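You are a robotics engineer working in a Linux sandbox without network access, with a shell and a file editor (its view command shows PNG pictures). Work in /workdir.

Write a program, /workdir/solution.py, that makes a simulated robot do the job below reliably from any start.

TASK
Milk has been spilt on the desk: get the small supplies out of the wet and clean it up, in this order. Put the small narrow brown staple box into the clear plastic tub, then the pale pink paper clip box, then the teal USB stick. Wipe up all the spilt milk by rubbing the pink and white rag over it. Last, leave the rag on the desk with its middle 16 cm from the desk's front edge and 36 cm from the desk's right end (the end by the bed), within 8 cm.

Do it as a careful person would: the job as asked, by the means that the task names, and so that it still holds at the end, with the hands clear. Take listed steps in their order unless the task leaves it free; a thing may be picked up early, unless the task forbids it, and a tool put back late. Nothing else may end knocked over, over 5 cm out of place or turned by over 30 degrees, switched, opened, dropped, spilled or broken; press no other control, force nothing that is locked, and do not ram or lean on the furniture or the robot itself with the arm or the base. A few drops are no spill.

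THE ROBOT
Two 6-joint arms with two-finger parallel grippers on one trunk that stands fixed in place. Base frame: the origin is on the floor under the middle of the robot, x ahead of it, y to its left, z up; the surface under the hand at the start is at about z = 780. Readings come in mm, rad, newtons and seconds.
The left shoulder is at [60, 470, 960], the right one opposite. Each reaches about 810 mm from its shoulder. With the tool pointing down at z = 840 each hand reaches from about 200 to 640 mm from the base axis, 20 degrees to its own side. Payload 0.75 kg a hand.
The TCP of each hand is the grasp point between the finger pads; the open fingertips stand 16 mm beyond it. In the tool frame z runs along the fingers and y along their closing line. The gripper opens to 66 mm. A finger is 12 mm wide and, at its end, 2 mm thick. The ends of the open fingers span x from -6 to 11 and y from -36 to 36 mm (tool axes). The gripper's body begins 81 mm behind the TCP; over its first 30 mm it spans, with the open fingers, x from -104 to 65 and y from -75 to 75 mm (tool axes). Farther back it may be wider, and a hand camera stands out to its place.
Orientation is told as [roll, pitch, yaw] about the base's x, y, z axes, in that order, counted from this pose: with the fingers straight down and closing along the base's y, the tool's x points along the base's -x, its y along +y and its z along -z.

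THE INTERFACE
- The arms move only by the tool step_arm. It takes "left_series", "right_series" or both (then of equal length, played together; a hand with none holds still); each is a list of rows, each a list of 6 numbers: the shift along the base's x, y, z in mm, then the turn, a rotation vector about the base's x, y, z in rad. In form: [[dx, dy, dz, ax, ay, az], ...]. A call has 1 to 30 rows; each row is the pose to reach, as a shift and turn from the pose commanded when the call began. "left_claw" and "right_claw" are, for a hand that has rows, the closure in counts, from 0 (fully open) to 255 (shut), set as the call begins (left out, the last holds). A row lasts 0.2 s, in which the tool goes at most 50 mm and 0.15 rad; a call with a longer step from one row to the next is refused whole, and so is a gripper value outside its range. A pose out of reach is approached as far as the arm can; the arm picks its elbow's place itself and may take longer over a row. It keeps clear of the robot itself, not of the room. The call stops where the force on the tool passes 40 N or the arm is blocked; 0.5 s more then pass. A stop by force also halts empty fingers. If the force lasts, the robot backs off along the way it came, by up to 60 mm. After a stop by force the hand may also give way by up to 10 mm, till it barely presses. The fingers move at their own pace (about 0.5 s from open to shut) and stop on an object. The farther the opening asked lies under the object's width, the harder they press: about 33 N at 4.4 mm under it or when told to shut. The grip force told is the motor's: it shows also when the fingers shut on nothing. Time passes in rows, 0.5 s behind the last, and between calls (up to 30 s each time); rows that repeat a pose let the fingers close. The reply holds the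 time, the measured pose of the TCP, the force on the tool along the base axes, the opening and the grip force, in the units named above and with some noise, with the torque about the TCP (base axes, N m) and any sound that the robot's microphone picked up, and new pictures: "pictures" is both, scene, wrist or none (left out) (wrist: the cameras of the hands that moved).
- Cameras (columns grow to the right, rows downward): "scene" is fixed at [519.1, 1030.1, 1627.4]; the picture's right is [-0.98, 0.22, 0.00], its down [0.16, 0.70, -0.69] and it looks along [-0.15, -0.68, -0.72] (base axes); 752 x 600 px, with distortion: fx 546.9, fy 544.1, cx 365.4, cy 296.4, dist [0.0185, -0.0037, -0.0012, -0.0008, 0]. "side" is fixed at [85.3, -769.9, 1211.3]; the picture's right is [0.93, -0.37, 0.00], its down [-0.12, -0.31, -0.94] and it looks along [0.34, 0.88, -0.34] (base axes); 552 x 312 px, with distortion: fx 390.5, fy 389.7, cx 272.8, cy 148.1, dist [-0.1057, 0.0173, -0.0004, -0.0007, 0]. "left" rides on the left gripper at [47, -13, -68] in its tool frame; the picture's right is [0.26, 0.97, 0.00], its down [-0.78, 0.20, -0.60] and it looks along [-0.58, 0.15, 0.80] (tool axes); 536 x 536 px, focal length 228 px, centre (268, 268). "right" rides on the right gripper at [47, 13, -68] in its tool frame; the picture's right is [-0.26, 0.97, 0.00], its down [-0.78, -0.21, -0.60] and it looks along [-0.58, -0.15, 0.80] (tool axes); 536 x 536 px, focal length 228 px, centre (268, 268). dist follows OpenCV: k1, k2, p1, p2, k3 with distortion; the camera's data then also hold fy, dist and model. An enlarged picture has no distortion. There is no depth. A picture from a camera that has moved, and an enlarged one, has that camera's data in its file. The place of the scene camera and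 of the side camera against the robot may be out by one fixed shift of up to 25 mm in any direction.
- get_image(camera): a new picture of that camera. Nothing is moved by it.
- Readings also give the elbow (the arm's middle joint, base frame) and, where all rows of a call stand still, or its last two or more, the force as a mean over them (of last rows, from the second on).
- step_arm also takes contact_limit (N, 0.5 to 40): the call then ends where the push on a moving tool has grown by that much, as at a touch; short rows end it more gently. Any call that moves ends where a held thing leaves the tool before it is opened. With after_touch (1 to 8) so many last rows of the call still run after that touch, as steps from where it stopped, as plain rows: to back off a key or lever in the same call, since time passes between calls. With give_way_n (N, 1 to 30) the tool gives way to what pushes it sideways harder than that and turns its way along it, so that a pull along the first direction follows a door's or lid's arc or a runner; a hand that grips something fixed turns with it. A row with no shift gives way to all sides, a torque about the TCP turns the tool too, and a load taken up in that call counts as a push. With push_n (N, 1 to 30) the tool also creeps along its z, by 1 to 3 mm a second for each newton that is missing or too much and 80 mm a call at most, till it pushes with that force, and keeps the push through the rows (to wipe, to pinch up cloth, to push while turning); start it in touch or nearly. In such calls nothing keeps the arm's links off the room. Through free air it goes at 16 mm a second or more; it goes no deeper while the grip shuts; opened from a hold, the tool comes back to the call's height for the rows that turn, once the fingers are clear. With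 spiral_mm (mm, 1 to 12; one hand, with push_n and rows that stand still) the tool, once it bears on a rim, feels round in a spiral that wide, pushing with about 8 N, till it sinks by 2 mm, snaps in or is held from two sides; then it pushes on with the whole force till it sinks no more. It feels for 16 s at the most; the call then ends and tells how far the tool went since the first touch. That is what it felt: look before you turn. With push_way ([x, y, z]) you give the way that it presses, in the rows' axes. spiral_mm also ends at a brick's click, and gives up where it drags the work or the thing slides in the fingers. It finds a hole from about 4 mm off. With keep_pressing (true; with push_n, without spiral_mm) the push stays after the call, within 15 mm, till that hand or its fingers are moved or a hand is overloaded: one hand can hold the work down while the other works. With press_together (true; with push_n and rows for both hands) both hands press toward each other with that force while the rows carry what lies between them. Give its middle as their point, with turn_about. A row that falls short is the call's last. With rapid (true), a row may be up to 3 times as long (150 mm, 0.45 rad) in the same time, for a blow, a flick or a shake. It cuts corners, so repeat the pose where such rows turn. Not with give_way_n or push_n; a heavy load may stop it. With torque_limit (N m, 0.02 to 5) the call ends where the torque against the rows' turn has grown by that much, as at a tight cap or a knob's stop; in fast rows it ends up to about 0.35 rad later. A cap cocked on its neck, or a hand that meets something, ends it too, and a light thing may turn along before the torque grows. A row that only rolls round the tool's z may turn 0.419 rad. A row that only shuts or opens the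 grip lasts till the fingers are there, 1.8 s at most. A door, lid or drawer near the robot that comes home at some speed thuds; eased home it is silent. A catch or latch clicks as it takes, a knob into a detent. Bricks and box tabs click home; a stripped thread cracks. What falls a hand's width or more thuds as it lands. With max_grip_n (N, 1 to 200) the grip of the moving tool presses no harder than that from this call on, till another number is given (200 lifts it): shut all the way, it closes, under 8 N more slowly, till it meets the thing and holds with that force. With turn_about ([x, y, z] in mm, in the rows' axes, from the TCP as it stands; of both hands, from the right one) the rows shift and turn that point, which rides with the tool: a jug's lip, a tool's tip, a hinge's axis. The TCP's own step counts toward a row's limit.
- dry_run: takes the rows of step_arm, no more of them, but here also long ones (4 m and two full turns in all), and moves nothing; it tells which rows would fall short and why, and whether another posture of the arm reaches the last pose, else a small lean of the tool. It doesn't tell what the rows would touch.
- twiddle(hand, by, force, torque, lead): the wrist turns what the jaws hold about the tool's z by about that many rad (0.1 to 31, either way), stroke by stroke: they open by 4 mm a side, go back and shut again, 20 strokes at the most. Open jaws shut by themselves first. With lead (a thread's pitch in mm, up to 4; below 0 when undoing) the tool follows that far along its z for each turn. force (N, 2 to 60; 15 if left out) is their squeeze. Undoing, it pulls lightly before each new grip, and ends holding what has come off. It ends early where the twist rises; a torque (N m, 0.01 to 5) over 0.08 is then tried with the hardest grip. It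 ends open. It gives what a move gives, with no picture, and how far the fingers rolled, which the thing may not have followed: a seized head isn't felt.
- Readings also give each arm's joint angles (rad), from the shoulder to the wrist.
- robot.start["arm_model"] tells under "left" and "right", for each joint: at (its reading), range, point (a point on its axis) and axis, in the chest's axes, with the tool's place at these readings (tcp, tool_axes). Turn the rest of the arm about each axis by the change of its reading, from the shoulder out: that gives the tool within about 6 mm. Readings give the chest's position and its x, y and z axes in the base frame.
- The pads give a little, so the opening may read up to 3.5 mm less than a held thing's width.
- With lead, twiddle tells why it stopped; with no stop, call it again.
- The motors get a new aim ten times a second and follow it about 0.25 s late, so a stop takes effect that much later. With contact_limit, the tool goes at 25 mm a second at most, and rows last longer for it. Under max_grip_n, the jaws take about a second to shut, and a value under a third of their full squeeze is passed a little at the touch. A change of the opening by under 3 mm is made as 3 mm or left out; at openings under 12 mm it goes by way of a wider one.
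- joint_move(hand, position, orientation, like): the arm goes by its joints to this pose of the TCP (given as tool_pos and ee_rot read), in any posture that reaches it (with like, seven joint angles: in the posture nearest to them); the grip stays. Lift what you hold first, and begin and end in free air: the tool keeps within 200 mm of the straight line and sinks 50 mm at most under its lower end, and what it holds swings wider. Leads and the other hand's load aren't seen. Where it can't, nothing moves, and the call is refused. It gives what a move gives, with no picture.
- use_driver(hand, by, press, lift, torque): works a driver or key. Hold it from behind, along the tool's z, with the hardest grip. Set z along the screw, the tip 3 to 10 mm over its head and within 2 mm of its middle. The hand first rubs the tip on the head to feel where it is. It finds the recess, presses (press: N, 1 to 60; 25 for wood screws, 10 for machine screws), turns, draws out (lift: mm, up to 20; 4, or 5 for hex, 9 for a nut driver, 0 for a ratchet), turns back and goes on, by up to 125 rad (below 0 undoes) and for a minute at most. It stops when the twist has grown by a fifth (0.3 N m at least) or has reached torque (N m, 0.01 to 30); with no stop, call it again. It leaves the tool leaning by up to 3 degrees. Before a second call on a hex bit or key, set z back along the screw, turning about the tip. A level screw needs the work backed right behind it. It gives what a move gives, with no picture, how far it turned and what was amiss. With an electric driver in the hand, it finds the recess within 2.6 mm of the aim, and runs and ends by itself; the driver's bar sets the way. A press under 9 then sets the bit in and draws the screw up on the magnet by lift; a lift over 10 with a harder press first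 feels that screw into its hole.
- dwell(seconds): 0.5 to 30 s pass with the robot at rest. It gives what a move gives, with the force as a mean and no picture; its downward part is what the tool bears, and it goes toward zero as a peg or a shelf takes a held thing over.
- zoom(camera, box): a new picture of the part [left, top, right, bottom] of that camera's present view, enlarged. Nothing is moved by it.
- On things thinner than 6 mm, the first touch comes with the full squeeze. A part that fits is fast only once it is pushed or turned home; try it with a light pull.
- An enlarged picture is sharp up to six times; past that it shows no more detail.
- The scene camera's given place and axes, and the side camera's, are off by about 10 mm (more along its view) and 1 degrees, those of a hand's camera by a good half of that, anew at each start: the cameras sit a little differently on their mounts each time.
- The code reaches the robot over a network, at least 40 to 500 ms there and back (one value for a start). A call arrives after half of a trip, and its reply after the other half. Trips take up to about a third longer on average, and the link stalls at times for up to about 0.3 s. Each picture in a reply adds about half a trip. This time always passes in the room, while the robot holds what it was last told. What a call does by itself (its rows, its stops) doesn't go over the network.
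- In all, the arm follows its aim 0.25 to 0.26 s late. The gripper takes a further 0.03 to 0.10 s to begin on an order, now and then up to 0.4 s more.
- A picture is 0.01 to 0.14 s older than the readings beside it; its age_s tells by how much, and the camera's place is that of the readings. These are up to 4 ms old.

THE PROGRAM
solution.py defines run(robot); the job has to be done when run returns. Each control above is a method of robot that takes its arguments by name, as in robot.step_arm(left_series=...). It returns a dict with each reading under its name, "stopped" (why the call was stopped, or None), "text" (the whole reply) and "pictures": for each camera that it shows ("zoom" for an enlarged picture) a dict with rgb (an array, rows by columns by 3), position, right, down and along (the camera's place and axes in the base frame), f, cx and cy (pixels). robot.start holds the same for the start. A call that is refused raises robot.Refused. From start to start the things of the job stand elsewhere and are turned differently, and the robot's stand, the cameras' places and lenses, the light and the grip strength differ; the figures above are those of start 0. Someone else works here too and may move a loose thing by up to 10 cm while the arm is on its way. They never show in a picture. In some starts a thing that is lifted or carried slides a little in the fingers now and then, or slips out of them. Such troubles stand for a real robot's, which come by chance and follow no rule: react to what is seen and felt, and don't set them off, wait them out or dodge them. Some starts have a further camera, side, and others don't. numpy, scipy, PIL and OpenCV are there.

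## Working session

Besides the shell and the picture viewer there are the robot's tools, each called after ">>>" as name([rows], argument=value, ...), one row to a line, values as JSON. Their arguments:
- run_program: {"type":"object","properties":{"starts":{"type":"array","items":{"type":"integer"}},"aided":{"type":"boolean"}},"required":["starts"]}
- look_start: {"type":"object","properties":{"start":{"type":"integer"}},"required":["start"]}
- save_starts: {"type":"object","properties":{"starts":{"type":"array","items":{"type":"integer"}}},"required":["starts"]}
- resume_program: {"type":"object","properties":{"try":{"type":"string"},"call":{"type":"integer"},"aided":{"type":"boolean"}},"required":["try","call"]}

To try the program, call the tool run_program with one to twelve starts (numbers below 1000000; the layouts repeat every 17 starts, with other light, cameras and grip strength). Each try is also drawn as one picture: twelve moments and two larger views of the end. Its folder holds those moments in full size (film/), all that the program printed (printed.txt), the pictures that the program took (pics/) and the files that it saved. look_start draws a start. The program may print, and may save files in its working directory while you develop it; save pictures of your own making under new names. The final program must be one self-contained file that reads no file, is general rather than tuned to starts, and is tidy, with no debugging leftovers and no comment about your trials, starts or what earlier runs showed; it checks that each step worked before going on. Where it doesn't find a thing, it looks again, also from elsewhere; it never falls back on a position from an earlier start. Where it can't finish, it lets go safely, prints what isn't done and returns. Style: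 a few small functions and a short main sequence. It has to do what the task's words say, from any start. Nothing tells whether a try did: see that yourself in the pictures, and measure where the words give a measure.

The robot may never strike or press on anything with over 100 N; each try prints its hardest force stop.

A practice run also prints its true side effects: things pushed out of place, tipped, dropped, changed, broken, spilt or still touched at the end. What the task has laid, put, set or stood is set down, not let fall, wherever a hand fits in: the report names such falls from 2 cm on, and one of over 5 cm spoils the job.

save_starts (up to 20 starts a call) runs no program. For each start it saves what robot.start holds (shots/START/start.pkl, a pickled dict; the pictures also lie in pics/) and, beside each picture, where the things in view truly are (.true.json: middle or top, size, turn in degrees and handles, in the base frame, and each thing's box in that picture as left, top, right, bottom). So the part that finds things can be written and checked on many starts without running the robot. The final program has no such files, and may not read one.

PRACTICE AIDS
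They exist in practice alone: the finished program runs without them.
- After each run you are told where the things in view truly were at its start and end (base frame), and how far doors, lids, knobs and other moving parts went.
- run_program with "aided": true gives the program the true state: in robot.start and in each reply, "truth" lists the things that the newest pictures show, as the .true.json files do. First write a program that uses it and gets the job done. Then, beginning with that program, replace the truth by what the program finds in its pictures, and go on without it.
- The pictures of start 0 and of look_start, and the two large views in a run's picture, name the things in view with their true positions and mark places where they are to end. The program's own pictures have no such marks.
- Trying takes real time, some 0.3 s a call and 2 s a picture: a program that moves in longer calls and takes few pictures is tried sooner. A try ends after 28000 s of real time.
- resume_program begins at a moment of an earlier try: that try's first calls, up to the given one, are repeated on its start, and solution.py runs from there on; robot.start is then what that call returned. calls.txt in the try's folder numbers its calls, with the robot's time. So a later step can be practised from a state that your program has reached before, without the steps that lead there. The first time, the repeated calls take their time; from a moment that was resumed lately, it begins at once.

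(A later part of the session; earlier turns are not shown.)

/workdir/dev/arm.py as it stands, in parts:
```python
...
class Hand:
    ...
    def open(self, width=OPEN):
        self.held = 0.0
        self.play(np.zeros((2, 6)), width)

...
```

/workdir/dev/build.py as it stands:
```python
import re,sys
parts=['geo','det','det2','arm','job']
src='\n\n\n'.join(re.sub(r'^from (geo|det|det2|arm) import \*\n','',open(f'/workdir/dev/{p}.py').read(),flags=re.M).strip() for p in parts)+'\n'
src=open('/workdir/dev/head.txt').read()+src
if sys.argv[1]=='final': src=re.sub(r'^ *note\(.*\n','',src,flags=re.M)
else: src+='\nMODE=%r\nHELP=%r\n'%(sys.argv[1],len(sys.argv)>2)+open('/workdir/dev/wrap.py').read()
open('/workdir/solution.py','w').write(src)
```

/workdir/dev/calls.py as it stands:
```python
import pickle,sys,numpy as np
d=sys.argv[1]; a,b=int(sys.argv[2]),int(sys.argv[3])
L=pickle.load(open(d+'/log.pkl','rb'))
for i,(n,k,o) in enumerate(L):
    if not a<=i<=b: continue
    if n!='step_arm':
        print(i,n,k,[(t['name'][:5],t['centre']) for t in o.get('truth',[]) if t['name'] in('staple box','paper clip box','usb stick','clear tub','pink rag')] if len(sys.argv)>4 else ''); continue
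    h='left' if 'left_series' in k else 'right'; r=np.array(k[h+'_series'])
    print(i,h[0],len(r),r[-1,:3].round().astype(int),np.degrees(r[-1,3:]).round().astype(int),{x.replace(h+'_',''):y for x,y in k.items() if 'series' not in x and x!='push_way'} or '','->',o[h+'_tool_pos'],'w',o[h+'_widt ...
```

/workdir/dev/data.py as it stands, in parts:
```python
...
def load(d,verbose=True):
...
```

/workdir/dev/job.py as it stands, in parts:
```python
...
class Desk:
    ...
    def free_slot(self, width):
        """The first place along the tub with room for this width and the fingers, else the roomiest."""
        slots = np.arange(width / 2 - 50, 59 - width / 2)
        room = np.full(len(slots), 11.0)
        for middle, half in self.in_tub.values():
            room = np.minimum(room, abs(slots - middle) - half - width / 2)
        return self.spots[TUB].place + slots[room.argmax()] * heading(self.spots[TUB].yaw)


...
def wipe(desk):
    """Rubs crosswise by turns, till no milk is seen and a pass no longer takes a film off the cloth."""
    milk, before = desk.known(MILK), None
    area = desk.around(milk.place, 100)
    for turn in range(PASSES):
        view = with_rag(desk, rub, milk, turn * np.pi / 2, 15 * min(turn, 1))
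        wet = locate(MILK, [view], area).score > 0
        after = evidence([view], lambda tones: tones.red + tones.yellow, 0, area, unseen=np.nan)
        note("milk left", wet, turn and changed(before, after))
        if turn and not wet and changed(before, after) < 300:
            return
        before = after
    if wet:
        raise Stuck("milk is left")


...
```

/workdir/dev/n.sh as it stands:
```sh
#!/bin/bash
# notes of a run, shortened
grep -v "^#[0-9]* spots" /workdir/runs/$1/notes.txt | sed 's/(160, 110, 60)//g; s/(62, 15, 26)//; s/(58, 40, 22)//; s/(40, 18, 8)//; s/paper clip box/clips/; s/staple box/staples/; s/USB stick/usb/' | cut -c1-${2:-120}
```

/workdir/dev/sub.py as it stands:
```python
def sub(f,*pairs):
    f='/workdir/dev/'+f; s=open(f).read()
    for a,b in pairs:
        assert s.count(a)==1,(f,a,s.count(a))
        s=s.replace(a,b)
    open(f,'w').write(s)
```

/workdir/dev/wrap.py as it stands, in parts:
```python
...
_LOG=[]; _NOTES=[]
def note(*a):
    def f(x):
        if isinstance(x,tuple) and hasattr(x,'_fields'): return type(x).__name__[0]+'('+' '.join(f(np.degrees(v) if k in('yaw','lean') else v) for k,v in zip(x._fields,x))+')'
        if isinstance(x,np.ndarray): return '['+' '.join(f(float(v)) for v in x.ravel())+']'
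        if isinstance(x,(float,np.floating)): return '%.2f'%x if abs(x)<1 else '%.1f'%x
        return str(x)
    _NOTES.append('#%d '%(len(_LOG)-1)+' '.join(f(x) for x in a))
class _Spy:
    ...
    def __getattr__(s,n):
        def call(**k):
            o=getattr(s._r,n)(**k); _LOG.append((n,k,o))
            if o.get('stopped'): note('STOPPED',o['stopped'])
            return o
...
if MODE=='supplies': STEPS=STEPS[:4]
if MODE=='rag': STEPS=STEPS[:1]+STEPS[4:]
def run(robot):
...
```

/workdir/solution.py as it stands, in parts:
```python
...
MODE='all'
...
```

```bash
cd /workdir; dev/n.sh 017_start215 | sed -n '10,40p' | cut -c1-90; python3 dev/calls.py runs/017_start215 86 99 t | cut -c1-135
```

```text
#53 down [404.5 53.0 807.1] A(405.0 54.0 805.0 -123.0 0.00)
#60 tub S([440.0 335.0] -1.0  0.53) S([443.0 337.0] 1.0  0.39)
#65 set 14.2 [394.2 337.3 807.2] A(397.1 335.7 806.0 -91.0 0.00)
#70 sees tub S([435.5 335.5] -1.0  0.80)
#70 in tub staples S([388.0 338.0] 270.0  0.69) [-47.5 1.7]
#74 sees clips S([296.0 105.0] 24.0  0.91)
#77 sees clips S([296.0 103.5] 24.0  0.88)
#79 sees clips S([294.5 104.5] 24.0  0.89)
#81 down [293.0 104.3 806.6] A(294.5 104.5 805.0 24.0 0.00)
#87 tub S([435.5 335.5] -1.0  0.80) S([435.5 335.5] -1.0  0.33)
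#93 set 39.4 [424.5 336.9 807.3] A(427.2 335.6 806.0 -91.0 0.00)
#98 sees tub S([434.0 335.5] -1.0  0.80)
#98 in tub staples S([379.0 338.0] 276.0  0.72) [-55.0 1.5]
#98 in tub clips S([423.0 339.0] 90.0  0.86) [-11.1 3.3]
#100 sees usb S([326.0 3.0] 90.0  0.85)
#103 sees usb S([326.0 3.0] 90.0  0.85)
#105 sees usb S([326.0 3.0] 90.0  0.85)
#109 down [325.3 3.4 797.1] A(326.0 3.0 800.0 -90.0 0.00)
#116 tub S([434.0 335.5] -1.0  0.80) S([458.0 310.0] 89.0  0.31)
#118 sees tub S([435.5 335.5] -1.0  0.61)
#118 in tub staples S([379.0 339.0] 276.0  0.76) [-56.6 2.5]
#118 in tub clips S([424.0 339.0] 91.0  0.73) [-11.6 3.3]
#121 tub S([435.5 335.5] -1.0  0.61) S([458.0 310.0] 89.0  0.32)
#124 sees tub S([435.5 335.5] -1.0  0.63)
#124 in tub staples S([379.0 338.0] 276.0  0.69) [-56.5 1.5]
#124 in tub clips S([422.5 339.0] 91.0  0.83) [-13.1 3.3]
#127 tub S([435.5 335.5] -1.0  0.63) S([456.5 310.0] 88.0  0.35)
#133 set 17.5 [461.5 335.7 799.2] A(463.1 335.0 806.0 -91.0 0.00)
#139 sees tub S([435.5 335.5] -1.0  0.75)
#139 in tub staples S([379.0 339.0] 276.0  0.67) [-56.6 2.5]
#139 in tub clips S([413.5 340.5] 88.0  0.80) [-22.1 4.6]
86 l 2 [  1   4 -15] [  2 -10  -1]  -> [428.8, 331.5, 891.5] w 39.4 10.7 F [17 -4 -2] 121.0  
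87 get_image {'camera': 'left'} [('stapl', [391.0, 343.0, 797.0]), ('clear', [438.0, 340.0, 810.0]), ('paper', [428.0, 333.0, 879.0]), 
88 l 1 [  3   7 -21] [3 0 1]  -> [433.0, 337.6, 883.5] w 39.4 10.9 F [4 0 6] 122.6  
89 l 1 [ -1   1 -13] [0 2 0]  -> [430.6, 338.9, 869.4] w 39.4 10.7 F [-4  1  3] 123.4  
90 l 2 [  1   0 -23] [0 0 0]  -> [432.8, 337.5, 847.7] w 39.4 10.4 F [ 4 -2  5] 124.3  
91 l 4 [ -1   1 -38] [0 0 0]  -> [432.0, 339.0, 809.6] w 39.4 10.5 F [ 5 -3  6] 125.7  
92 l 8 [0 0 0] [0 0 0] {'push_n': 5} -> [432.4, 338.8, 807.2] w 39.4 10.7 F [ 4 -3  9] 127.8  
93 l 1 [ 0  0 10] [0 0 0]  -> [428.9, 340.2, 807.3] w 39.4 11.0 F [ 4 -2 -2] 128.6  
94 l 2 [0 0 0] [0 0 0] {'claw': 75} -> [427.3, 340.9, 807.4] w 46.4 0.1 F [ 2  0 -2] 129.7  
95 l 3 [ 4 -2 93] [ 0 -1  0]  -> [429.9, 339.6, 891.2] w 46.4 0.0 F [ -1   0 -10] 130.9  
96 l 2 [0 0 0] [0 0 0] {'claw': 0} -> [430.1, 339.8, 893.1] w 66.1 0.0 F [ -2   1 -10] 132.1  
97 l 4 [ 28 -43 147] [ 0 -1  0]  -> [462.4, 297.6, 1049.2] w 66.1 0.1 F [-16   9  -8] 133.4  
98 get_image {'camera': 'left'} [('stapl', [381.0, 343.0, 797.0]), ('clear', [438.0, 340.0, 810.0]), ('paper', [425.0, 344.0, 795.0]), 
99 l 9 [-131 -292 -148] [0 2 3]  -> [333.4, 7.5, 901.3] w 66.1 0.0 F [-12  24  -4] 137.9  
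```

```bash
cd /workdir/dev; python3 - <<'E'
from sub import sub
sub('job.py',("len(slots), 11.0)","len(slots), 13.0)"))
sub('wrap.py',('''            o=getattr(s._r,n)(**k); _LOG''','''            if MODE=='ragslip' and n=='step_arm' and 'right_series' in k:
                import inspect; st=[f.function for f in inspect.stack()]
                key='lift' if st[3:5]==['rise','with_rag'] else 'rub' if 'slide' in st else 'aside' if st[3:5]==['travel','rub'] else 'goal' if 'lay_rag' in st and 'travel' in st else None
                _COUNT[key]=_COUNT.get(key,0)+1
                if (key,_COUNT[key]) in (('lift',2),('rub',4),('aside',2),('goal',2)):
                    note('INJECT',key)
                    for c in (100,255): _LOG.append(('step_arm',dict(right_series=[[0]*6]*4,right_claw=c),s._r.step_arm(right_series=[[0]*6]*4,right_claw=c)))
            o=getattr(s._r,n)(**k); _LOG'''),
("if MODE=='rag':","_COUNT={}\nif MODE in('rag','ragslip'):"))
E
cd ..; python3 dev/build.py ragslip
```

```text
(no output)
```

>>> run_program(starts=[211,208], aided=true)

```text
start 211: the program ran to its end; ended at 335 s after 171 calls; force stops 0; side effects: none; picture: runs/018_start211/film.png
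truly, at the start (base frame, mm): staple box middle [403.0, 170.0, 793.0], turned 58.0 degrees; clear tub middle [359.0, 324.0, 810.0], turned 49.0 degrees; paper clip box middle [243.0, 169.0, 791.0], turned 140.0 degrees; usb stick middle [275.0, 49.0, 784.0], turned -90.0 degrees; pink rag middle [569.0, -217.0, 788.0], its own corners [[487.0, -151.0, 781.0], [535.0, -273.0, 781.0], [646.0, -292.0, 785.0], [647.0, -140.0, 781.0]], 46% lying open; front desk strip top [355.0, 335.0, 780.0], turned -90.0 degrees; lower blue folder cover middle [674.0, 37.0, 796.0], turned to -0.0 degrees (shut 0.0, open 178.0); lower blue folder middle [673.0, 37.0, 794.0], turned -86.0 degrees; upper blue folder cover middle [689.0, 44.0, 801.0], turned to -0.0 degrees (shut 0.0, open 178.0); upper blue folder middle [688.0, 44.0, 799.0], turned -86.0 degrees
truly, at the end (base frame, mm): staple box middle [403.0, 170.0, 793.0], turned 58.0 degrees; clear tub middle [359.0, 324.0, 810.0], turned 49.0 degrees; paper clip box middle [243.0, 169.0, 791.0], turned 140.0 degrees; usb stick middle [275.0, 49.0, 784.0], turned -90.0 degrees; pink rag middle [392.0, 39.0, 801.0], its own corners [[402.0, 48.0, 790.0], [334.0, 11.0, 781.0], [385.0, 13.0, 781.0], [401.0, 84.0, 781.0]], 16% lying open; front desk strip top [355.0, 335.0, 780.0], turned -90.0 degrees; lower blue folder cover middle [674.0, 37.0, 796.0], turned to -0.0 degrees (shut 0.0, open 178.0); lower blue folder middle [673.0, 37.0, 794.0], turned -86.0 degrees; video lead middle [657.0, 154.0, 784.0]; bottom paper sheet middle [688.0, 113.0, 805.0], its own corners [[576.0, 203.0, 794.0], [589.0, 8.0, 795.0], [800.0, 22.0, 816.0], [786.0, 218.0, 815.0]], 100% lying open; top paper sheet middle [689.0, 114.0, 806.0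], its own corners [[574.0, 201.0, 794.0], [594.0, 6.0, 796.0], [804.0, 28.0, 817.0], [783.0, 223.0, 815.0]], 100% lying open; upper blue folder cover middle [689.0, 44.0, 801.0], turned to -0.0 degrees (shut 0.0, open 178.0); upper blue folder middle [688.0, 44.0, 799.0], turned -86.0 degrees; middle paper sheet middle [690.0, 115.0, 806.0], its own corners [[572.0, 198.0, 794.0], [598.0, 4.0, 797.0], [808.0, 33.0, 817.0], [781.0, 227.0, 815.0]], 100% lying open; yellow folder cover middle [721.0, 47.0, 807.0], turned to -0.0 degrees (shut 0.0, open 178.0); yellow folder middle [720.0, 47.0, 805.0], turned -84.0 degrees
truly, parts that move: lower blue folder cover turns from 0 (shut) to 178 (open) degrees: -0 at the start, -0 to -0 on the way, -0 at the end; upper blue folder cover turns from 0 (shut) to 178 (open) degrees: -0 at the start, -0 to -0 on the way, -0 at the end; down key slides from 0 (shut) to 3 (open) mm: -0 at the start, -0 to -0 on the way, -0 at the end; right key slides from 0 (shut) to 3 (open) mm: -0 at the start, -0 to -0 on the way, -0 at the end; number pad zero key slides from 0 (shut) to 3 (open) mm: -0 at the start, -0 to -0 on the way, -0 at the end; number pad dot key slides from 0 (shut) to 3 (open) mm: -0 at the start, -0 to -0 on the way, -0 at the end; left key slides from 0 (shut) to 3 (open) mm: -0 at the start, -0 to -0 on the way, -0 at the end; number pad enter key slides from 0 (shut) to 3 (open) mm: -0 at the start, -0 to -0 on the way, -0 at the end

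start 208: the program ran to its end; ended at 396 s after 203 calls; force stops 0; side effects: none; picture: runs/018_start208/film.png
truly, at the start (base frame, mm): staple box middle [420.0, -24.0, 793.0], turned 75.0 degrees; clear tub middle [387.0, 366.0, 810.0], turned 101.0 degrees; paper clip box middle [420.0, 126.0, 791.0], turned 155.0 degrees; usb stick middle [325.0, -1.0, 784.0], turned -90.0 degrees; pink rag middle [619.0, -267.0, 788.0], its own corners [[537.0, -201.0, 781.0], [585.0, -323.0, 781.0], [696.0, -342.0, 785.0], [697.0, -190.0, 781.0]], 46% lying open; front desk strip top [405.0, 285.0, 780.0], turned -90.0 degrees; near power lead middle [636.0, 303.0, 786.0]; crumpled plastic bag middle [646.0, 288.0, 784.0], its own corners [[559.0, 391.0, 787.0], [569.0, 202.0, 780.0], [730.0, 184.0, 781.0], [728.0, 383.0, 780.0]], 80% lying open; near lead plug middle [659.0, 283.0, 800.0], turned 35.0 degrees
truly, at the end (base frame, mm): staple box middle [468.0, -14.0, 787.0], turned 111.0 degrees; clear tub middle [387.0, 366.0, 810.0], turned 101.0 degrees; paper clip box middle [420.0, 126.0, 791.0], turned 155.0 degrees; usb stick middle [325.0, -1.0, 784.0], turned -90.0 degrees; pink rag middle [428.0, -20.0, 795.0], its own corners [[425.0, -29.0, 785.0], [448.0, -54.0, 781.0], [480.0, -33.0, 801.0], [465.0, 9.0, 796.0]], 23% lying open; front desk strip top [405.0, 285.0, 780.0], turned -90.0 degrees; lower blue folder cover middle [724.0, -13.0, 796.0], turned to -0.0 degrees (shut 0.0, open 178.0); lower blue folder middle [723.0, -13.0, 794.0], turned -86.0 degrees
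truly, parts that move: lower blue folder cover turns from 0 (shut) to 178 (open) degrees: -0 at the start, -0 to -0 on the way, -0 at the end; upper blue folder cover turns from 0 (shut) to 178 (open) degrees: -0 at the start, -0 to -0 on the way, -0 at the end; yellow folder cover turns from 0 (shut) to 178 (open) degrees: -0 at the start, -0 to -0 on the way, -0 at the end; right ctrl key slides from 0 (shut) to 3 (open) mm: -0 at the start, -0 to -0 on the way, -0 at the end; number pad dot key slides from 0 (shut) to 3 (open) mm: -0 at the start, -0 to -0 on the way, -0 at the end; number pad zero key slides from 0 (shut) to 3 (open) mm: -0 at the start, -0 to -0 on the way, -0 at the end; number pad enter key slides from 0 (shut) to 3 (open) mm: -0 at the start, -0 to -0 on the way, -0 at the end; right key slides from 0 (shut) to 3 (open) mm: -0 at the start, -0 to -0 on the way, -0 at the end
```

```bash
cd /workdir; for r in 211 208; do echo == $r; dev/n.sh 018_start$r | sed 's/ A([^)]*)//g; s/milk left/m/; s/stopped in row.*hand)://; s/; the comm.*//; s/ 0.00 / /' | tr '\n' ';'; echo; done; python3 - <<'E'
import pickle
for r in(211,208):
    L=pickle.load(open(f'/workdir/runs/018_start{r}/log.pkl','rb'))
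    print([(i,o['right_width']) for i,(n,k,o) in enumerate(L) if k.get('right_claw')==255])
E
```

```text
== 211
#18 sees rag S([567.6 -212.1] [147.0 156.0] 1);#20 under 0.87;#22 under 0.87;#25 pinch [568.3 -210.3 796.6];#27 INJECT lift;#30 SLIP [567.9 -214.5 955.4];#33 sees rag S([557.4 -209.7] [131.0 126.0] 1);#36 under 0.85;#39 under 0.91;#42 pinch [559.0 -209.4 796.9];#52 INJECT rub;#63 m False 0;#80 INJECT aside;#83 SLIP [397.7 -243.7 968.9];#86 sees rag S([328.7 -192.9] [81.0 129.0] 0.80);#88 sees rag S([322.6 -202.3] [110.0 129.0] 1);#91 under 0.86;#94 under 0.85;#97 pinch [322.6 -201.8 798.6];#119 m False 3329;#138 m False 0;#140 INJECT goal;#143 SLIP [386.4 34.6 954.8];#147 sees rag S([371.6 7.4] [104.0 118.0] 1);#151 under 0.73;#153 under 0.76;#156 pinch [372.0 9.5 797.3];#171 sees rag S([388.1 34.8] [96.0 109.0] 0.85);#171 rag off [1.1 1.8];
== 208
#18 sees rag S([620.5 -263.7] [149.0 157.0] 1);#20 under 0.89;#22 under 0.90;#25 pinch [622.1 -261.7 796.3];#27 INJECT lift;#30 SLIP [609.0 -266.3 954.8];#33 sees rag S([597.9 -271.7] [126.0 120.0] 1);#36 under 0.82;#38 under 0.86;#41 pinch [598.9 -271.2 799.2];#51 INJECT rub;#62 m False 0;#79 INJECT aside;#82 SLIP [450.1 -295.2 966.1];#85 MISS rag S([406.7 -227.4] [83.0 87.0] 0.58) [384.0, -242.0, 794.0];#85 sees rag S([406.7 -227.4] [83.0 87.0] 0.58);#87 sees rag S([387.0 -243.5] [117.0 122.0] 1);#89 under 0.72;#92 under 0.73;#95 pinch [389.8 -240.0 798.3];#116 m False 5132;#135 m False 385;#154 m False 317;#173 m False 109;#175 INJECT goal;#178 SLIP [425.3 -18.8 955.5];#181 sees rag S([413.0 -34.6] [132.0 157.0] 1);#184 under 0.86;#186 under 0.85;#189 pinch [413.2 -33.0 797.8];#203 sees rag S([429.9 -14.4] [139.0 110.0] 1);#203 rag off [4.9 3.6];
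[(26, 3.1), (29, 0.0), (43, 4.0), (54, 3.8), (82, 0.0), (98, 4.9), (142, 0.0), (157, 4.8)]
[(26, 3.8), (29, 0.0), (42, 4.2), (53, 4.0), (81, 0.0), (96, 6.0), (177, 0.0), (190, 6.8)]
```

```bash
cd /workdir; python3 dev/build.py all; cat > dev/s.sh <<'E'
#!/bin/bash
# one-line summaries of dev runs
for r in /workdir/runs/$1_start*; do echo -n "$(basename $r): "; /workdir/dev/n.sh $(basename $r) 200| grep -E "set|milk left|rag off|SLIP|STOP|MISS|Error|in tub" | sed 's/milk left False/m/g; s/ A([^)]*)//g; s/stopped in row.*hand)://; s/; the comm.*//' | awk '/in tub/{l[NR]=$0;t[$4]=$0;next}{printf "%s; ",$0} END{for(k in t){n=split(t[k],a,"["); printf "%s [%s ",k,a[n]}; print ""}'; done
E
chmod +x dev/s.sh; dev/s.sh 017 | head -2
```

```text
017_start213: #36 set 14.3 [339.2 226.3 808.0]; #63 set 39.5 [350.2 267.6 806.1]; #91 set 17.5 [361.4 308.6 800.6]; #125 m 0; #144 m 4068; #162 m 0; #172 rag off [2.7 -2.7]; clips [-5.4 0.54] usb [44.3 -3.9] staples [-38.9 1.3] 
017_start215: #36 set 14.2 [406.0 55.5 805.1]; #65 set 14.2 [394.2 337.3 807.2]; #93 set 39.4 [424.5 336.9 807.3]; #133 set 17.5 [461.5 335.7 799.2]; #169 m 0; #189 m 5127; #206 m 75; #217 rag off [-2.3 -6.4]; clips [-22.1 4.6] usb [21.5 -2.1] staples [-56.6 2.5] 
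```

>>> run_program(starts=[216,210,214,221], aided=true)

```text
start 216: the program ran to its end; ended at 365 s after 213 calls; force stops 0; side effects: none; picture: runs/019_start216/film.png
truly, at the start (base frame, mm): staple box middle [431.0, -60.0, 793.0], turned -177.0 degrees; clear tub middle [325.0, 196.0, 810.0], turned -28.0 degrees; paper clip box middle [382.0, 58.0, 791.0], turned -77.0 degrees; usb stick middle [275.0, -1.0, 784.0], turned -90.0 degrees; pink rag middle [569.0, -267.0, 788.0], its own corners [[487.0, -201.0, 781.0], [535.0, -323.0, 781.0], [646.0, -342.0, 785.0], [647.0, -190.0, 781.0]], 46% lying open; front desk strip top [355.0, 285.0, 780.0], turned -90.0 degrees; lower blue folder cover middle [674.0, -12.0, 796.0], turned to -0.0 degrees (shut 0.0, open 178.0); lower blue folder middle [673.0, -13.0, 794.0], turned -86.0 degrees; left key middle [735.0, -198.0, 796.0], slid to -0.0 (shut 0.0, open 3.0); down key middle [735.0, -217.0, 796.0], slid to -0.0 (shut 0.0, open 3.0); right ctrl key middle [735.0, -169.0, 796.0], slid to -0.0 (shut 0.0, open 3.0); right key middle [735.0, -236.0, 796.0], slid to -0.0 (shut 0.0, open 3.0); upper blue folder cover middle [689.0, -5.0, 801.0], turned to -0.0 degrees (shut 0.0, open 178.0); upper blue folder middle [688.0, -6.0, 799.0], turned -86.0 degrees; number pad zero key middle [735.0, -269.0, 796.0], slid to -0.0 (shut 0.0, open 3.0); keyboard cord middle [738.0, -130.0, 789.0]
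truly, at the end (base frame, mm): staple box middle [305.0, 168.0, 797.0], turned -27.0 degrees; clear tub middle [327.0, 203.0, 810.0], turned -28.0 degrees; paper clip box middle [328.0, 198.0, 795.0], turned -115.0 degrees; usb stick middle [351.0, 239.0, 788.0], turned -108.0 degrees; pink rag middle [388.0, -26.0, 793.0], its own corners [[382.0, -6.0, 781.0], [383.0, -70.0, 781.0], [453.0, -29.0, 782.0], [364.0, 14.0, 781.0]], 24% lying open; front desk strip top [355.0, 285.0, 780.0], turned -90.0 degrees; near power lead middle [586.0, 304.0, 786.0]; lower blue folder cover middle [674.0, -12.0, 796.0], turned to -0.0 degrees (shut 0.0, open 178.0); lower blue folder middle [673.0, -13.0, 794.0], turned -86.0 degrees; crumpled plastic bag middle [596.0, 288.0, 784.0], its own corners [[509.0, 391.0, 787.0], [519.0, 202.0, 780.0], [680.0, 184.0, 781.0], [678.0, 384.0, 780.0]], 80% lying open; upper blue folder cover middle [689.0, -5.0, 801.0], turned to -0.0 degrees (shut 0.0, open 178.0); upper blue folder middle [688.0, -6.0, 799.0], turned -86.0 degrees; near lead plug middle [609.0, 283.0, 800.0], turned 35.0 degrees; bottom paper sheet middle [688.0, 63.0, 805.0], its own corners [[576.0, 154.0, 794.0], [589.0, -42.0, 795.0], [800.0, -28.0, 816.0], [786.0, 168.0, 815.0]], 100% lying open; top paper sheet middle [689.0, 65.0, 806.0], its own corners [[574.0, 151.0, 794.0], [594.0, -44.0, 796.0], [804.0, -22.0, 817.0], [783.0, 173.0, 815.0]], 100% lying open; middle paper sheet middle [690.0, 65.0, 806.0], its own corners [[572.0, 148.0, 794.0], [598.0, -46.0, 797.0], [808.0, -17.0, 817.0], [781.0, 177.0, 815.0]], 100% lying open
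truly, parts that move: lower blue folder cover turns from 0 (shut) to 178 (open) degrees: -0 at the start, -0 to -0 on the way, -0 at the end; left key slides from 0 (shut) to 3 (open) mm: -0 at the start, -0 to -0 on the way, -0 at the end; down key slides from 0 (shut) to 3 (open) mm: -0 at the start, -0 to -0 on the way, -0 at the end; right ctrl key slides from 0 (shut) to 3 (open) mm: -0 at the start, -0 to -0 on the way, -0 at the end; right key slides from 0 (shut) to 3 (open) mm: -0 at the start, -0 to -0 on the way, -0 at the end; upper blue folder cover turns from 0 (shut) to 178 (open) degrees: -0 at the start, -0 to -0 on the way, -0 at the end; number pad zero key slides from 0 (shut) to 3 (open) mm: -0 at the start, -0 to -0 on the way, -0 at the end; yellow folder cover turns from 0 (shut) to 178 (open) degrees: -0 at the start, -0 to -0 on the way, -0 at the end

start 210: the program ran to its end; ended at 382 s after 224 calls; force stops 0; side effects: none; picture: runs/019_start210/film.png
truly, at the start (base frame, mm): staple box middle [453.0, -65.0, 793.0], turned -117.0 degrees; clear tub middle [418.0, 359.0, 810.0], turned 5.0 degrees; paper clip box middle [343.0, 45.0, 791.0], turned 17.0 degrees; usb stick middle [275.0, -1.0, 784.0], turned -90.0 degrees; pink rag middle [569.0, -267.0, 788.0], its own corners [[487.0, -201.0, 781.0], [535.0, -323.0, 781.0], [646.0, -342.0, 785.0], [647.0, -190.0, 781.0]], 46% lying open; front desk strip top [355.0, 285.0, 780.0], turned -90.0 degrees; near power lead middle [586.0, 303.0, 786.0]; crumpled plastic bag middle [596.0, 288.0, 784.0], its own corners [[509.0, 391.0, 787.0], [519.0, 202.0, 780.0], [680.0, 184.0, 781.0], [678.0, 383.0, 780.0]], 80% lying open; near lead plug middle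 [609.0, 283.0, 800.0], turned 35.0 degrees; video lead middle [657.0, 104.0, 784.0]; top paper sheet middle [689.0, 64.0, 806.0], its own corners [[574.0, 151.0, 794.0], [594.0, -44.0, 796.0], [804.0, -22.0, 817.0], [783.0, 173.0, 815.0]], 100% lying open; bottom paper sheet middle [688.0, 63.0, 805.0], its own corners [[576.0, 153.0, 794.0], [589.0, -42.0, 795.0], [800.0, -28.0, 816.0], [786.0, 168.0, 815.0]], 100% lying open; middle paper sheet middle [690.0, 65.0, 806.0], its own corners [[572.0, 148.0, 794.0], [598.0, -46.0, 797.0], [808.0, -17.0, 817.0], [781.0, 177.0, 815.0]], 100% lying open
truly, at the end (base frame, mm): staple box middle [422.0, 305.0, 797.0], turned 0.0 degrees; clear tub middle [416.0, 362.0, 810.0], turned 6.0 degrees; paper clip box middle [418.0, 358.0, 795.0], turned 96.0 degrees; usb stick middle [418.0, 405.0, 788.0], turned -73.0 degrees; pink rag middle [382.0, -26.0, 792.0], its own corners [[376.0, -11.0, 781.0], [377.0, -98.0, 781.0], [378.0, -70.0, 781.0], [373.0, 24.0, 781.0]], 25% lying open; front desk strip top [355.0, 285.0, 780.0], turned -90.0 degrees; lower blue folder cover middle [674.0, -13.0, 796.0], turned to -0.0 degrees (shut 0.0, open 178.0); lower blue folder middle [673.0, -13.0, 794.0], turned -86.0 degrees; near power lead middle [586.0, 303.0, 786.0]; upper blue folder cover middle [689.0, -6.0, 801.0], turned to -0.0 degrees (shut 0.0, open 178.0); upper blue folder middle [688.0, -6.0, 799.0], turned -86.0 degrees; crumpled plastic bag middle [596.0, 288.0, 784.0], its own corners [[509.0, 391.0, 787.0], [519.0, 202.0, 780.0], [680.0, 184.0, 781.0], [678.0, 383.0, 780.0]], 80% lying open; bottom paper sheet middle [688.0, 63.0, 805.0], its own corners [[576.0, 153.0, 794.0], [589.0, -42.0, 795.0], [800.0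, -28.0, 816.0], [786.0, 168.0, 815.0]], 100% lying open; top paper sheet middle [689.0, 64.0, 806.0], its own corners [[574.0, 151.0, 794.0], [594.0, -44.0, 796.0], [804.0, -22.0, 817.0], [783.0, 173.0, 815.0]], 100% lying open; middle paper sheet middle [690.0, 65.0, 806.0], its own corners [[572.0, 148.0, 794.0], [598.0, -46.0, 797.0], [808.0, -17.0, 817.0], [781.0, 177.0, 815.0]], 100% lying open; video lead middle [657.0, 104.0, 784.0]
truly, parts that move: socket one switch turns from -11 (shut) to 11 (open) degrees: -11 at the start, -11 to -11 on the way, -11 at the end; lower blue folder cover turns from 0 (shut) to 178 (open) degrees: -0 at the start, -0 to -0 on the way, -0 at the end; upper blue folder cover turns from 0 (shut) to 178 (open) degrees: -0 at the start, -0 to -0 on the way, -0 at the end; right ctrl key slides from 0 (shut) to 3 (open) mm: -0 at the start, -0 to -0 on the way, -0 at the end; yellow folder cover turns from 0 (shut) to 178 (open) degrees: -0 at the start, -0 to -0 on the way, -0 at the end; left key slides from 0 (shut) to 3 (open) mm: -0 at the start, -0 to -0 on the way, -0 at the end; number pad dot key slides from 0 (shut) to 3 (open) mm: -0 at the start, -0 to -0 on the way, -0 at the end; number pad zero key slides from 0 (shut) to 3 (open) mm: -0 at the start, -0 to -0 on the way, -0 at the end

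start 214: the program ran to its end; ended at 375 s after 209 calls; force stops 0; side effects: none; picture: runs/019_start214/film.png
truly, at the start (base frame, mm): staple box middle [480.0, -25.0, 793.0], turned 24.0 degrees; clear tub middle [273.0, 205.0, 810.0], turned 1.0 degrees; paper clip box middle [387.0, -21.0, 791.0], turned -134.0 degrees; usb stick middle [275.0, -51.0, 784.0], turned -90.0 degrees; pink rag middle [569.0, -317.0, 788.0], its own corners [[487.0, -251.0, 781.0], [535.0, -373.0, 781.0], [646.0, -392.0, 785.0], [647.0, -240.0, 781.0]], 46% lying open; front desk strip top [355.0, 235.0, 780.0], turned -90.0 degrees; near power lead middle [586.0, 254.0, 786.0]; crumpled plastic bag middle [596.0, 238.0, 784.0], its own corners [[509.0, 341.0, 787.0], [519.0, 152.0, 780.0], [680.0, 134.0, 781.0], [678.0, 334.0, 780.0]], 80% lying open; near lead plug middle [609.0, 233.0, 800.0], turned 35.0 degrees; video lead middle [657.0, 54.0, 784.0]; bottom paper sheet middle [688.0, 13.0, 805.0], its own corners [[576.0, 104.0, 794.0], [589.0, -92.0, 795.0], [800.0, -78.0, 816.0], [786.0, 118.0, 815.0]], 100% lying open; top paper sheet middle [689.0, 15.0, 806.0], its own corners [[574.0, 101.0, 794.0], [594.0, -94.0, 796.0], [804.0, -72.0, 817.0], [783.0, 123.0, 815.0]], 100% lying open; middle paper sheet middle [690.0, 15.0, 806.0], its own corners [[572.0, 98.0, 794.0], [598.0, -96.0, 797.0], [808.0, -67.0, 817.0], [781.0, 127.0, 815.0]], 100% lying open; lower blue folder cover middle [674.0, -62.0, 796.0], turned to -0.0 degrees (shut 0.0, open 178.0); lower blue folder middle [673.0, -63.0, 794.0], turned -86.0 degrees; upper blue folder cover middle [689.0, -55.0, 801.0], turned to -0.0 degrees (shut 0.0, open 178.0)
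truly, at the end (base frame, mm): staple box middle [274.0, 161.0, 797.0], turned -179.0 degrees; clear tub middle [272.0, 207.0, 810.0], turned 1.0 degrees; paper clip box middle [273.0, 204.0, 795.0], turned -89.0 degrees; usb stick middle [276.0, 248.0, 788.0], turned -142.0 degrees; pink rag middle [381.0, -73.0, 793.0], its own corners [[345.0, -52.0, 781.0], [381.0, -126.0, 785.0], [395.0, -87.0, 781.0], [402.0, -34.0, 781.0]], 25% lying open; front desk strip top [355.0, 235.0, 780.0], turned -90.0 degrees; lower blue folder cover middle [674.0, -62.0, 796.0], turned to -0.0 degrees (shut 0.0, open 178.0); lower blue folder middle [673.0, -63.0, 794.0], turned -86.0 degrees; upper blue folder cover middle [689.0, -55.0, 801.0], turned to -0.0 degrees (shut 0.0, open 178.0); upper blue folder middle [688.0, -56.0, 799.0], turned -86.0 degrees; bottom paper sheet middle [688.0, 13.0, 805.0], its own corners [[576.0, 104.0, 794.0], [589.0, -92.0, 795.0], [800.0, -78.0, 816.0], [786.0, 118.0, 815.0]], 100% lying open; top paper sheet middle [689.0, 15.0, 806.0], its own corners [[574.0, 101.0, 794.0], [594.0, -94.0, 796.0], [804.0, -72.0, 817.0], [783.0, 123.0, 815.0]], 100% lying open; middle paper sheet middle [690.0, 15.0, 806.0], its own corners [[572.0, 98.0, 794.0], [598.0, -96.0, 797.0], [808.0, -67.0, 817.0], [781.0, 127.0, 815.0]], 100% lying open; video lead middle [657.0, 54.0, 784.0]; yellow folder cover middle [721.0, -53.0, 807.0], turned to -0.0 degrees (shut 0.0, open 178.0); yellow folder middle [720.0, -53.0, 805.0], turned -84.0 degrees
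truly, parts that move: lower blue folder cover turns from 0 (shut) to 178 (open) degrees: -0 at the start, -0 to -0 on the way, -0 at the end; upper blue folder cover turns from 0 (shut) to 178 (open) degrees: -0 at the start, -0 to -0 on the way, -0 at the end; socket one switch turns from -11 (shut) to 11 (open) degrees: -11 at the start, -11 to -11 on the way, -11 at the end; yellow folder cover turns from 0 (shut) to 178 (open) degrees: -0 at the start, -0 to -0 on the way, -0 at the end; number pad zero key slides from 0 (shut) to 3 (open) mm: -0 at the start, -0 to -0 on the way, -0 at the end; number pad dot key slides from 0 (shut) to 3 (open) mm: -0 at the start, -0 to -0 on the way, -0 at the end; right key slides from 0 (shut) to 3 (open) mm: -0 at the start, -0 to -0 on the way, -0 at the end; down key slides from 0 (shut) to 3 (open) mm: -0 at the start, -0 to -0 on the way, -0 at the end

start 221: the program ran to its end; ended at 329 s after 182 calls; force stops 0; side effects: none; picture: runs/019_start221/film.png
truly, at the start (base frame, mm): staple box middle [412.0, -21.0, 793.0], turned 178.0 degrees; clear tub middle [365.0, 274.0, 810.0], turned -57.0 degrees; paper clip box middle [284.0, 57.0, 791.0], turned 12.0 degrees; usb stick middle [275.0, -51.0, 784.0], turned -90.0 degrees; pink rag middle [569.0, -317.0, 788.0], its own corners [[487.0, -251.0, 781.0], [535.0, -373.0, 781.0], [646.0, -392.0, 785.0], [647.0, -240.0, 781.0]], 46% lying open; front desk strip top [355.0, 235.0, 780.0], turned -90.0 degrees; lower blue folder cover middle [674.0, -63.0, 796.0], turned to -0.0 degrees (shut 0.0, open 178.0); lower blue folder middle [673.0, -63.0, 794.0], turned -86.0 degrees; upper blue folder cover middle [689.0, -56.0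, 801.0], turned to -0.0 degrees (shut 0.0, open 178.0); upper blue folder middle [688.0, -56.0, 799.0], turned -86.0 degrees
truly, at the end (base frame, mm): staple box middle [327.0, 259.0, 797.0], turned 124.0 degrees; clear tub middle [365.0, 277.0, 810.0], turned -55.0 degrees; paper clip box middle [359.0, 278.0, 795.0], turned 34.0 degrees; usb stick middle [401.0, 299.0, 788.0], turned 171.0 degrees; pink rag middle [393.0, -70.0, 793.0], its own corners [[362.0, -70.0, 781.0], [391.0, -113.0, 781.0], [434.0, -99.0, 784.0], [408.0, -39.0, 782.0]], 22% lying open; front desk strip top [355.0, 235.0, 780.0], turned -90.0 degrees; lower blue folder cover middle [674.0, -63.0, 796.0], turned to -0.0 degrees (shut 0.0, open 178.0); lower blue folder middle [673.0, -63.0, 794.0], turned -86.0 degrees; upper blue folder cover middle [689.0, -56.0, 801.0], turned to -0.0 degrees (shut 0.0, open 178.0); upper blue folder middle [688.0, -56.0, 799.0], turned -86.0 degrees; bottom paper sheet middle [688.0, 13.0, 805.0], its own corners [[576.0, 103.0, 794.0], [589.0, -92.0, 795.0], [800.0, -78.0, 816.0], [786.0, 118.0, 815.0]], 100% lying open; top paper sheet middle [689.0, 14.0, 806.0], its own corners [[574.0, 101.0, 794.0], [594.0, -94.0, 796.0], [804.0, -72.0, 817.0], [783.0, 123.0, 815.0]], 100% lying open; middle paper sheet middle [690.0, 15.0, 806.0], its own corners [[572.0, 98.0, 794.0], [598.0, -96.0, 797.0], [808.0, -67.0, 817.0], [781.0, 127.0, 815.0]], 100% lying open; video lead middle [657.0, 54.0, 784.0]; yellow folder cover middle [721.0, -53.0, 807.0], turned to -0.0 degrees (shut 0.0, open 178.0); yellow folder middle [720.0, -53.0, 805.0], turned -84.0 degrees
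truly, parts that move: lower blue folder cover turns from 0 (shut) to 178 (open) degrees: -0 at the start, -0 to -0 on the way, -0 at the end; upper blue folder cover turns from 0 (shut) to 178 (open) degrees: -0 at the start, -0 to -0 on the way, -0 at the end; socket one switch turns from -11 (shut) to 11 (open) degrees: -11 at the start, -11 to -11 on the way, -11 at the end; yellow folder cover turns from 0 (shut) to 178 (open) degrees: -0 at the start, -0 to -0 on the way, -0 at the end; number pad zero key slides from 0 (shut) to 3 (open) mm: -0 at the start, -0 to -0 on the way, -0 at the end; number pad dot key slides from 0 (shut) to 3 (open) mm: -0 at the start, -0 to -0 on the way, -0 at the end; right key slides from 0 (shut) to 3 (open) mm: -0 at the start, -0 to -0 on the way, -0 at the end; down key slides from 0 (shut) to 3 (open) mm: -0 at the start, -0 to -0 on the way, -0 at the end
```

```bash
cd /workdir; dev/s.sh 019; python3 - <<'E'
import pickle,glob,numpy as np
for f in sorted(glob.glob('/workdir/runs/019*/log.pkl')):
    L=pickle.load(open(f,'rb')); out=[];last=-5
    for i,(n,k,o) in enumerate(L):
        h='left' if 'left_series' in k else 'right'
        if n=='step_arm' and 'push_n' in k and len(k[h+'_series'])==12 and not np.any(k[h+'_series']):
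            p=next(x[2] for x in L[i-1::-1] if x[0]=='step_arm'); d=np.subtract(p[h+'_tool_pos'],o[h+'_tool_pos'])
            out.append(('' if i==last+1 else '| '+h[0])+'%.0f(%.0f)'%(d[2],np.hypot(*d[:2]))); last=i
    print(f[14:-8],' '.join(out))
E
```

```text
019_start210: #23 MISS staples S([480.0 14.0] 248.0  0.07) [477.0, 13.0, 793.0]; #55 set 14.3 [289.0 123.9 803.6]; #84 set 14.3 [424.4 320.4 809.6]; #111 set 39.3 [419.9 360.4 806.9]; #140 set 17.4 [415.7 404.0 801.7]; #175 m 0; #195 m 4551; #214 m 0; #224 rag off [-0.83 -8.7]; clips [-4.3 -3.1] usb [44.1 -1.3] staples [-57.8 -1.5] 
019_start214: #35 set 14.2 [304.7 60.5 804.1]; #65 set 14.2 [274.6 163.4 818.9]; #93 set 39.4 [273.2 206.0 805.1]; #127 set 17.5 [269.3 250.7 802.7]; #161 m 0; #180 m 4408; #199 m 0; #209 rag off [-0.33 -8.3]; clips [-2.5 -1.5] usb [41.0 0.78] staples [-46.5 -2.2] 
019_start216: #38 set 14.2 [264.4 87.3 803.8]; #68 set 14.2 [303.6 161.0 811.9]; #98 set 39.4 [325.9 198.5 806.3]; #128 set 17.5 [345.2 237.9 799.8]; #163 m 0; #183 m 6605; #202 m 0; #213 rag off [1.5 -17.0]; clips [-2.4 -4.1] usb [43.8 1.8] staples [-40.3 2.3] 
019_start221: #40 set 14.4 [328.2 249.4 808.8]; #70 set 39.6 [363.1 275.7 807.6]; #99 set 17.3 [399.4 299.0 800.8]; #134 m 0; #153 m 5086; #172 m 0; #182 rag off [4.9 -5.0]; clips [-4.0 3.9] usb [41.3 4.1] staples [-41.4 7.4] 
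019_start210 | r26(3) 39(0) 0(2) | l33(1) 30(2) 1(2) | l28(1) 28(0) 10(2) | l3(0) | l26(1) 27(0) 20(1) 0(0) | r16(1) 0(0) | r6(2) | r16(1) 0(0) | r10(1) | r14(2) 0(0)
019_start214 | r35(2) 33(1) 0(0) | l23(5) 26(1) 4(0) | l25(1) 25(1) 20(0) 0(0) | l8(0) | l24(1) 25(1) 26(0) 0(0) | r19(2) -0(0) | r7(3) | r6(3) | r16(1) 0(0) | r16(2) 0(0)
019_start216 | r37(2) 30(1) 0(0) | l29(1) 30(0) 0(1) | l30(1) 29(0) 9(1) | l7(1) | l27(2) 28(0) 18(1) -0(0) | r21(1) 0(0) | r10(4) | r20(2) -0(0) | r19(1) 0(0) | r19(1) 0(0)
019_start221 | l28(1) 26(0) 13(1) 0(1) | l27(1) 26(1) 13(1) 0(0) | l8(1) | l27(2) 28(1) 16(1) 0(0) | r19(3) 0(0) | r9(3) | r16(1) 0(0) | r16(1) 0(0) | r16(1) 0(0)
```

```bash
cd /workdir; python3 - <<'E'
import pickle,glob,numpy as np
for r,a,b in((214,50,68),(216,63,70)):
  L=pickle.load(open(f'/workdir/runs/019_start{r}/log.pkl','rb'))
  for i in range(a,b):
    n,k,o=L[i]; T={t['name']:t['centre'] for t in o.get('truth',[])}
    if i in(50,51,52,53,54) or i>58: print(i,n[:4],'P' if 'push_n' in k else ' ',o.get('left_tool_pos'),np.round(o.get('left_force',[0])),T.get('staple box'),T.get('clear tub'))
E
dev/n.sh 019_start214 | sed -n 8,14p
```

```text
#44 sees staples S([306.0 60.0] 65.0  0.66)
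#46 sees staples S([306.0 60.0] 65.0  0.72)
#48 sees staples S([306.0 59.0] 65.0  0.74)
#50 sees staples S([306.0 59.0] 65.0  0.71)
#52 down [306.8 60.0 805.4] A(306.0 59.0 805.0 -115.0 0.00)
#58 tub S([273.5 207.5] 91.0  0.83) S([275.0 207.5] 91.0  0.47)
#65 set 14.2 [274.6 163.4 818.9] A(274.2 164.6 806.0 1.0 0.00)Traceback (most recent call last):
  File "<stdin>", line 5, in <module>
KeyError: 'centre'
```

```bash
cd /workdir; python3 - <<'E'
import pickle,glob,numpy as np
for r,a,b in((214,50,72),(216,63,75)):
  L=pickle.load(open(f'/workdir/runs/019_start{r}/log.pkl','rb'))
  for i in range(a,b):
    n,k,o=L[i]; T={t['name']:t.get('centre') for t in o.get('truth',[])}
    if i in(52,53) or i>57: print(i,n[:4],'P' if 'push_n' in k else ' ',o.get('left_tool_pos'),np.round(o.get('left_force',[0])),T.get('staple box'),T.get('clear tub'))
E
```

```text
52 step   [304.5, 62.1, 806.3] [ 2. -1.  5.] [306.0, 57.0, 793.0] [273.0, 205.0, 810.0]
53 step   [304.4, 62.5, 804.9] [-2.  2.  6.] [303.0, 58.0, 793.0] [273.0, 205.0, 810.0]
58 get_   None [0] [274.0, 167.0, 878.0] [273.0, 205.0, 810.0]
59 step   [272.3, 165.6, 885.4] [ 2. -1.  6.] [275.0, 162.0, 861.0] [273.0, 205.0, 810.0]
60 step   [268.8, 167.1, 871.5] [-7. 10. -0.] [271.0, 164.0, 847.0] [273.0, 205.0, 810.0]
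61 step   [270.7, 165.2, 873.0] [-7. 11. -2.] [273.0, 162.0, 849.0] [273.0, 205.0, 810.0]
62 step P [273.8, 161.3, 850.0] [ 2. -3.  6.] [276.0, 158.0, 826.0] [273.0, 205.0, 810.0]
63 step P [274.2, 160.4, 824.1] [ 1. -3.  8.] [276.0, 157.0, 800.0] [273.0, 205.0, 810.0]
64 step P [274.1, 160.3, 819.9] [ 2. -1.  9.] [277.0, 157.0, 797.0] [273.0, 205.0, 810.0]
65 step   [271.9, 163.6, 819.8] [ 4. -5. -4.] [275.0, 161.0, 797.0] [273.0, 205.0, 810.0]
66 step   [271.8, 163.7, 819.8] [-1.  2.  0.] [275.0, 161.0, 797.0] [273.0, 205.0, 810.0]
67 step   [269.4, 166.1, 894.5] [-1.  1. -8.] [274.0, 162.0, 797.0] [273.0, 205.0, 810.0]
68 step   [270.1, 165.3, 896.8] [-2.  2. -9.] [274.0, 162.0, 797.0] [273.0, 205.0, 810.0]
69 step   [318.0, 221.9, 1036.5] [-1. -1. -8.] [274.0, 162.0, 797.0] [273.0, 205.0, 810.0]
70 get_   None [0] [274.0, 162.0, 797.0] [273.0, 205.0, 810.0]
71 step   [377.7, -6.6, 909.2] [-15.  23.  -5.] [274.0, 162.0, 797.0] [273.0, 205.0, 810.0]
63 step   [308.4, 158.4, 886.0] [ 2. -3.  5.] [305.0, 156.0, 872.0] [325.0, 196.0, 810.0]
64 step   [307.6, 161.4, 870.9] [-3.  2.  3.] [303.0, 160.0, 857.0] [325.0, 196.0, 810.0]
65 step P [308.4, 160.5, 841.7] [ 1. -3.  6.] [304.0, 159.0, 827.0] [325.0, 196.0, 810.0]
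66 step P [308.7, 160.7, 811.4] [ 0. -2.  8.] [305.0, 159.0, 797.0] [325.0, 196.0, 810.0]
67 step P [309.1, 160.4, 811.1] [-0.  1. 11.] [305.0, 159.0, 797.0] [325.0, 196.0, 810.0]
68 step   [307.4, 162.7, 811.1] [ 1. -1. -2.] [303.0, 161.0, 797.0] [325.0, 196.0, 810.0]
69 step   [306.5, 163.7, 811.2] [-4.  1. -4.] [303.0, 161.0, 797.0] [325.0, 196.0, 810.0]
70 step   [308.5, 161.0, 888.8] [-1.  1. -9.] [303.0, 161.0, 797.0] [325.0, 196.0, 810.0]
71 step   [308.4, 160.5, 899.8] [-0.  2. -9.] [303.0, 161.0, 797.0] [325.0, 196.0, 810.0]
72 step   [308.6, 160.3, 900.2] [-2.  4. -2.] [303.0, 161.0, 797.0] [325.0, 196.0, 810.0]
73 step   [375.8, 178.9, 1053.1] [-12.  11.  -7.] [303.0, 161.0, 797.0] [325.0, 196.0, 810.0]
74 get_   None [0] [303.0, 161.0, 797.0] [325.0, 196.0, 810.0]
```

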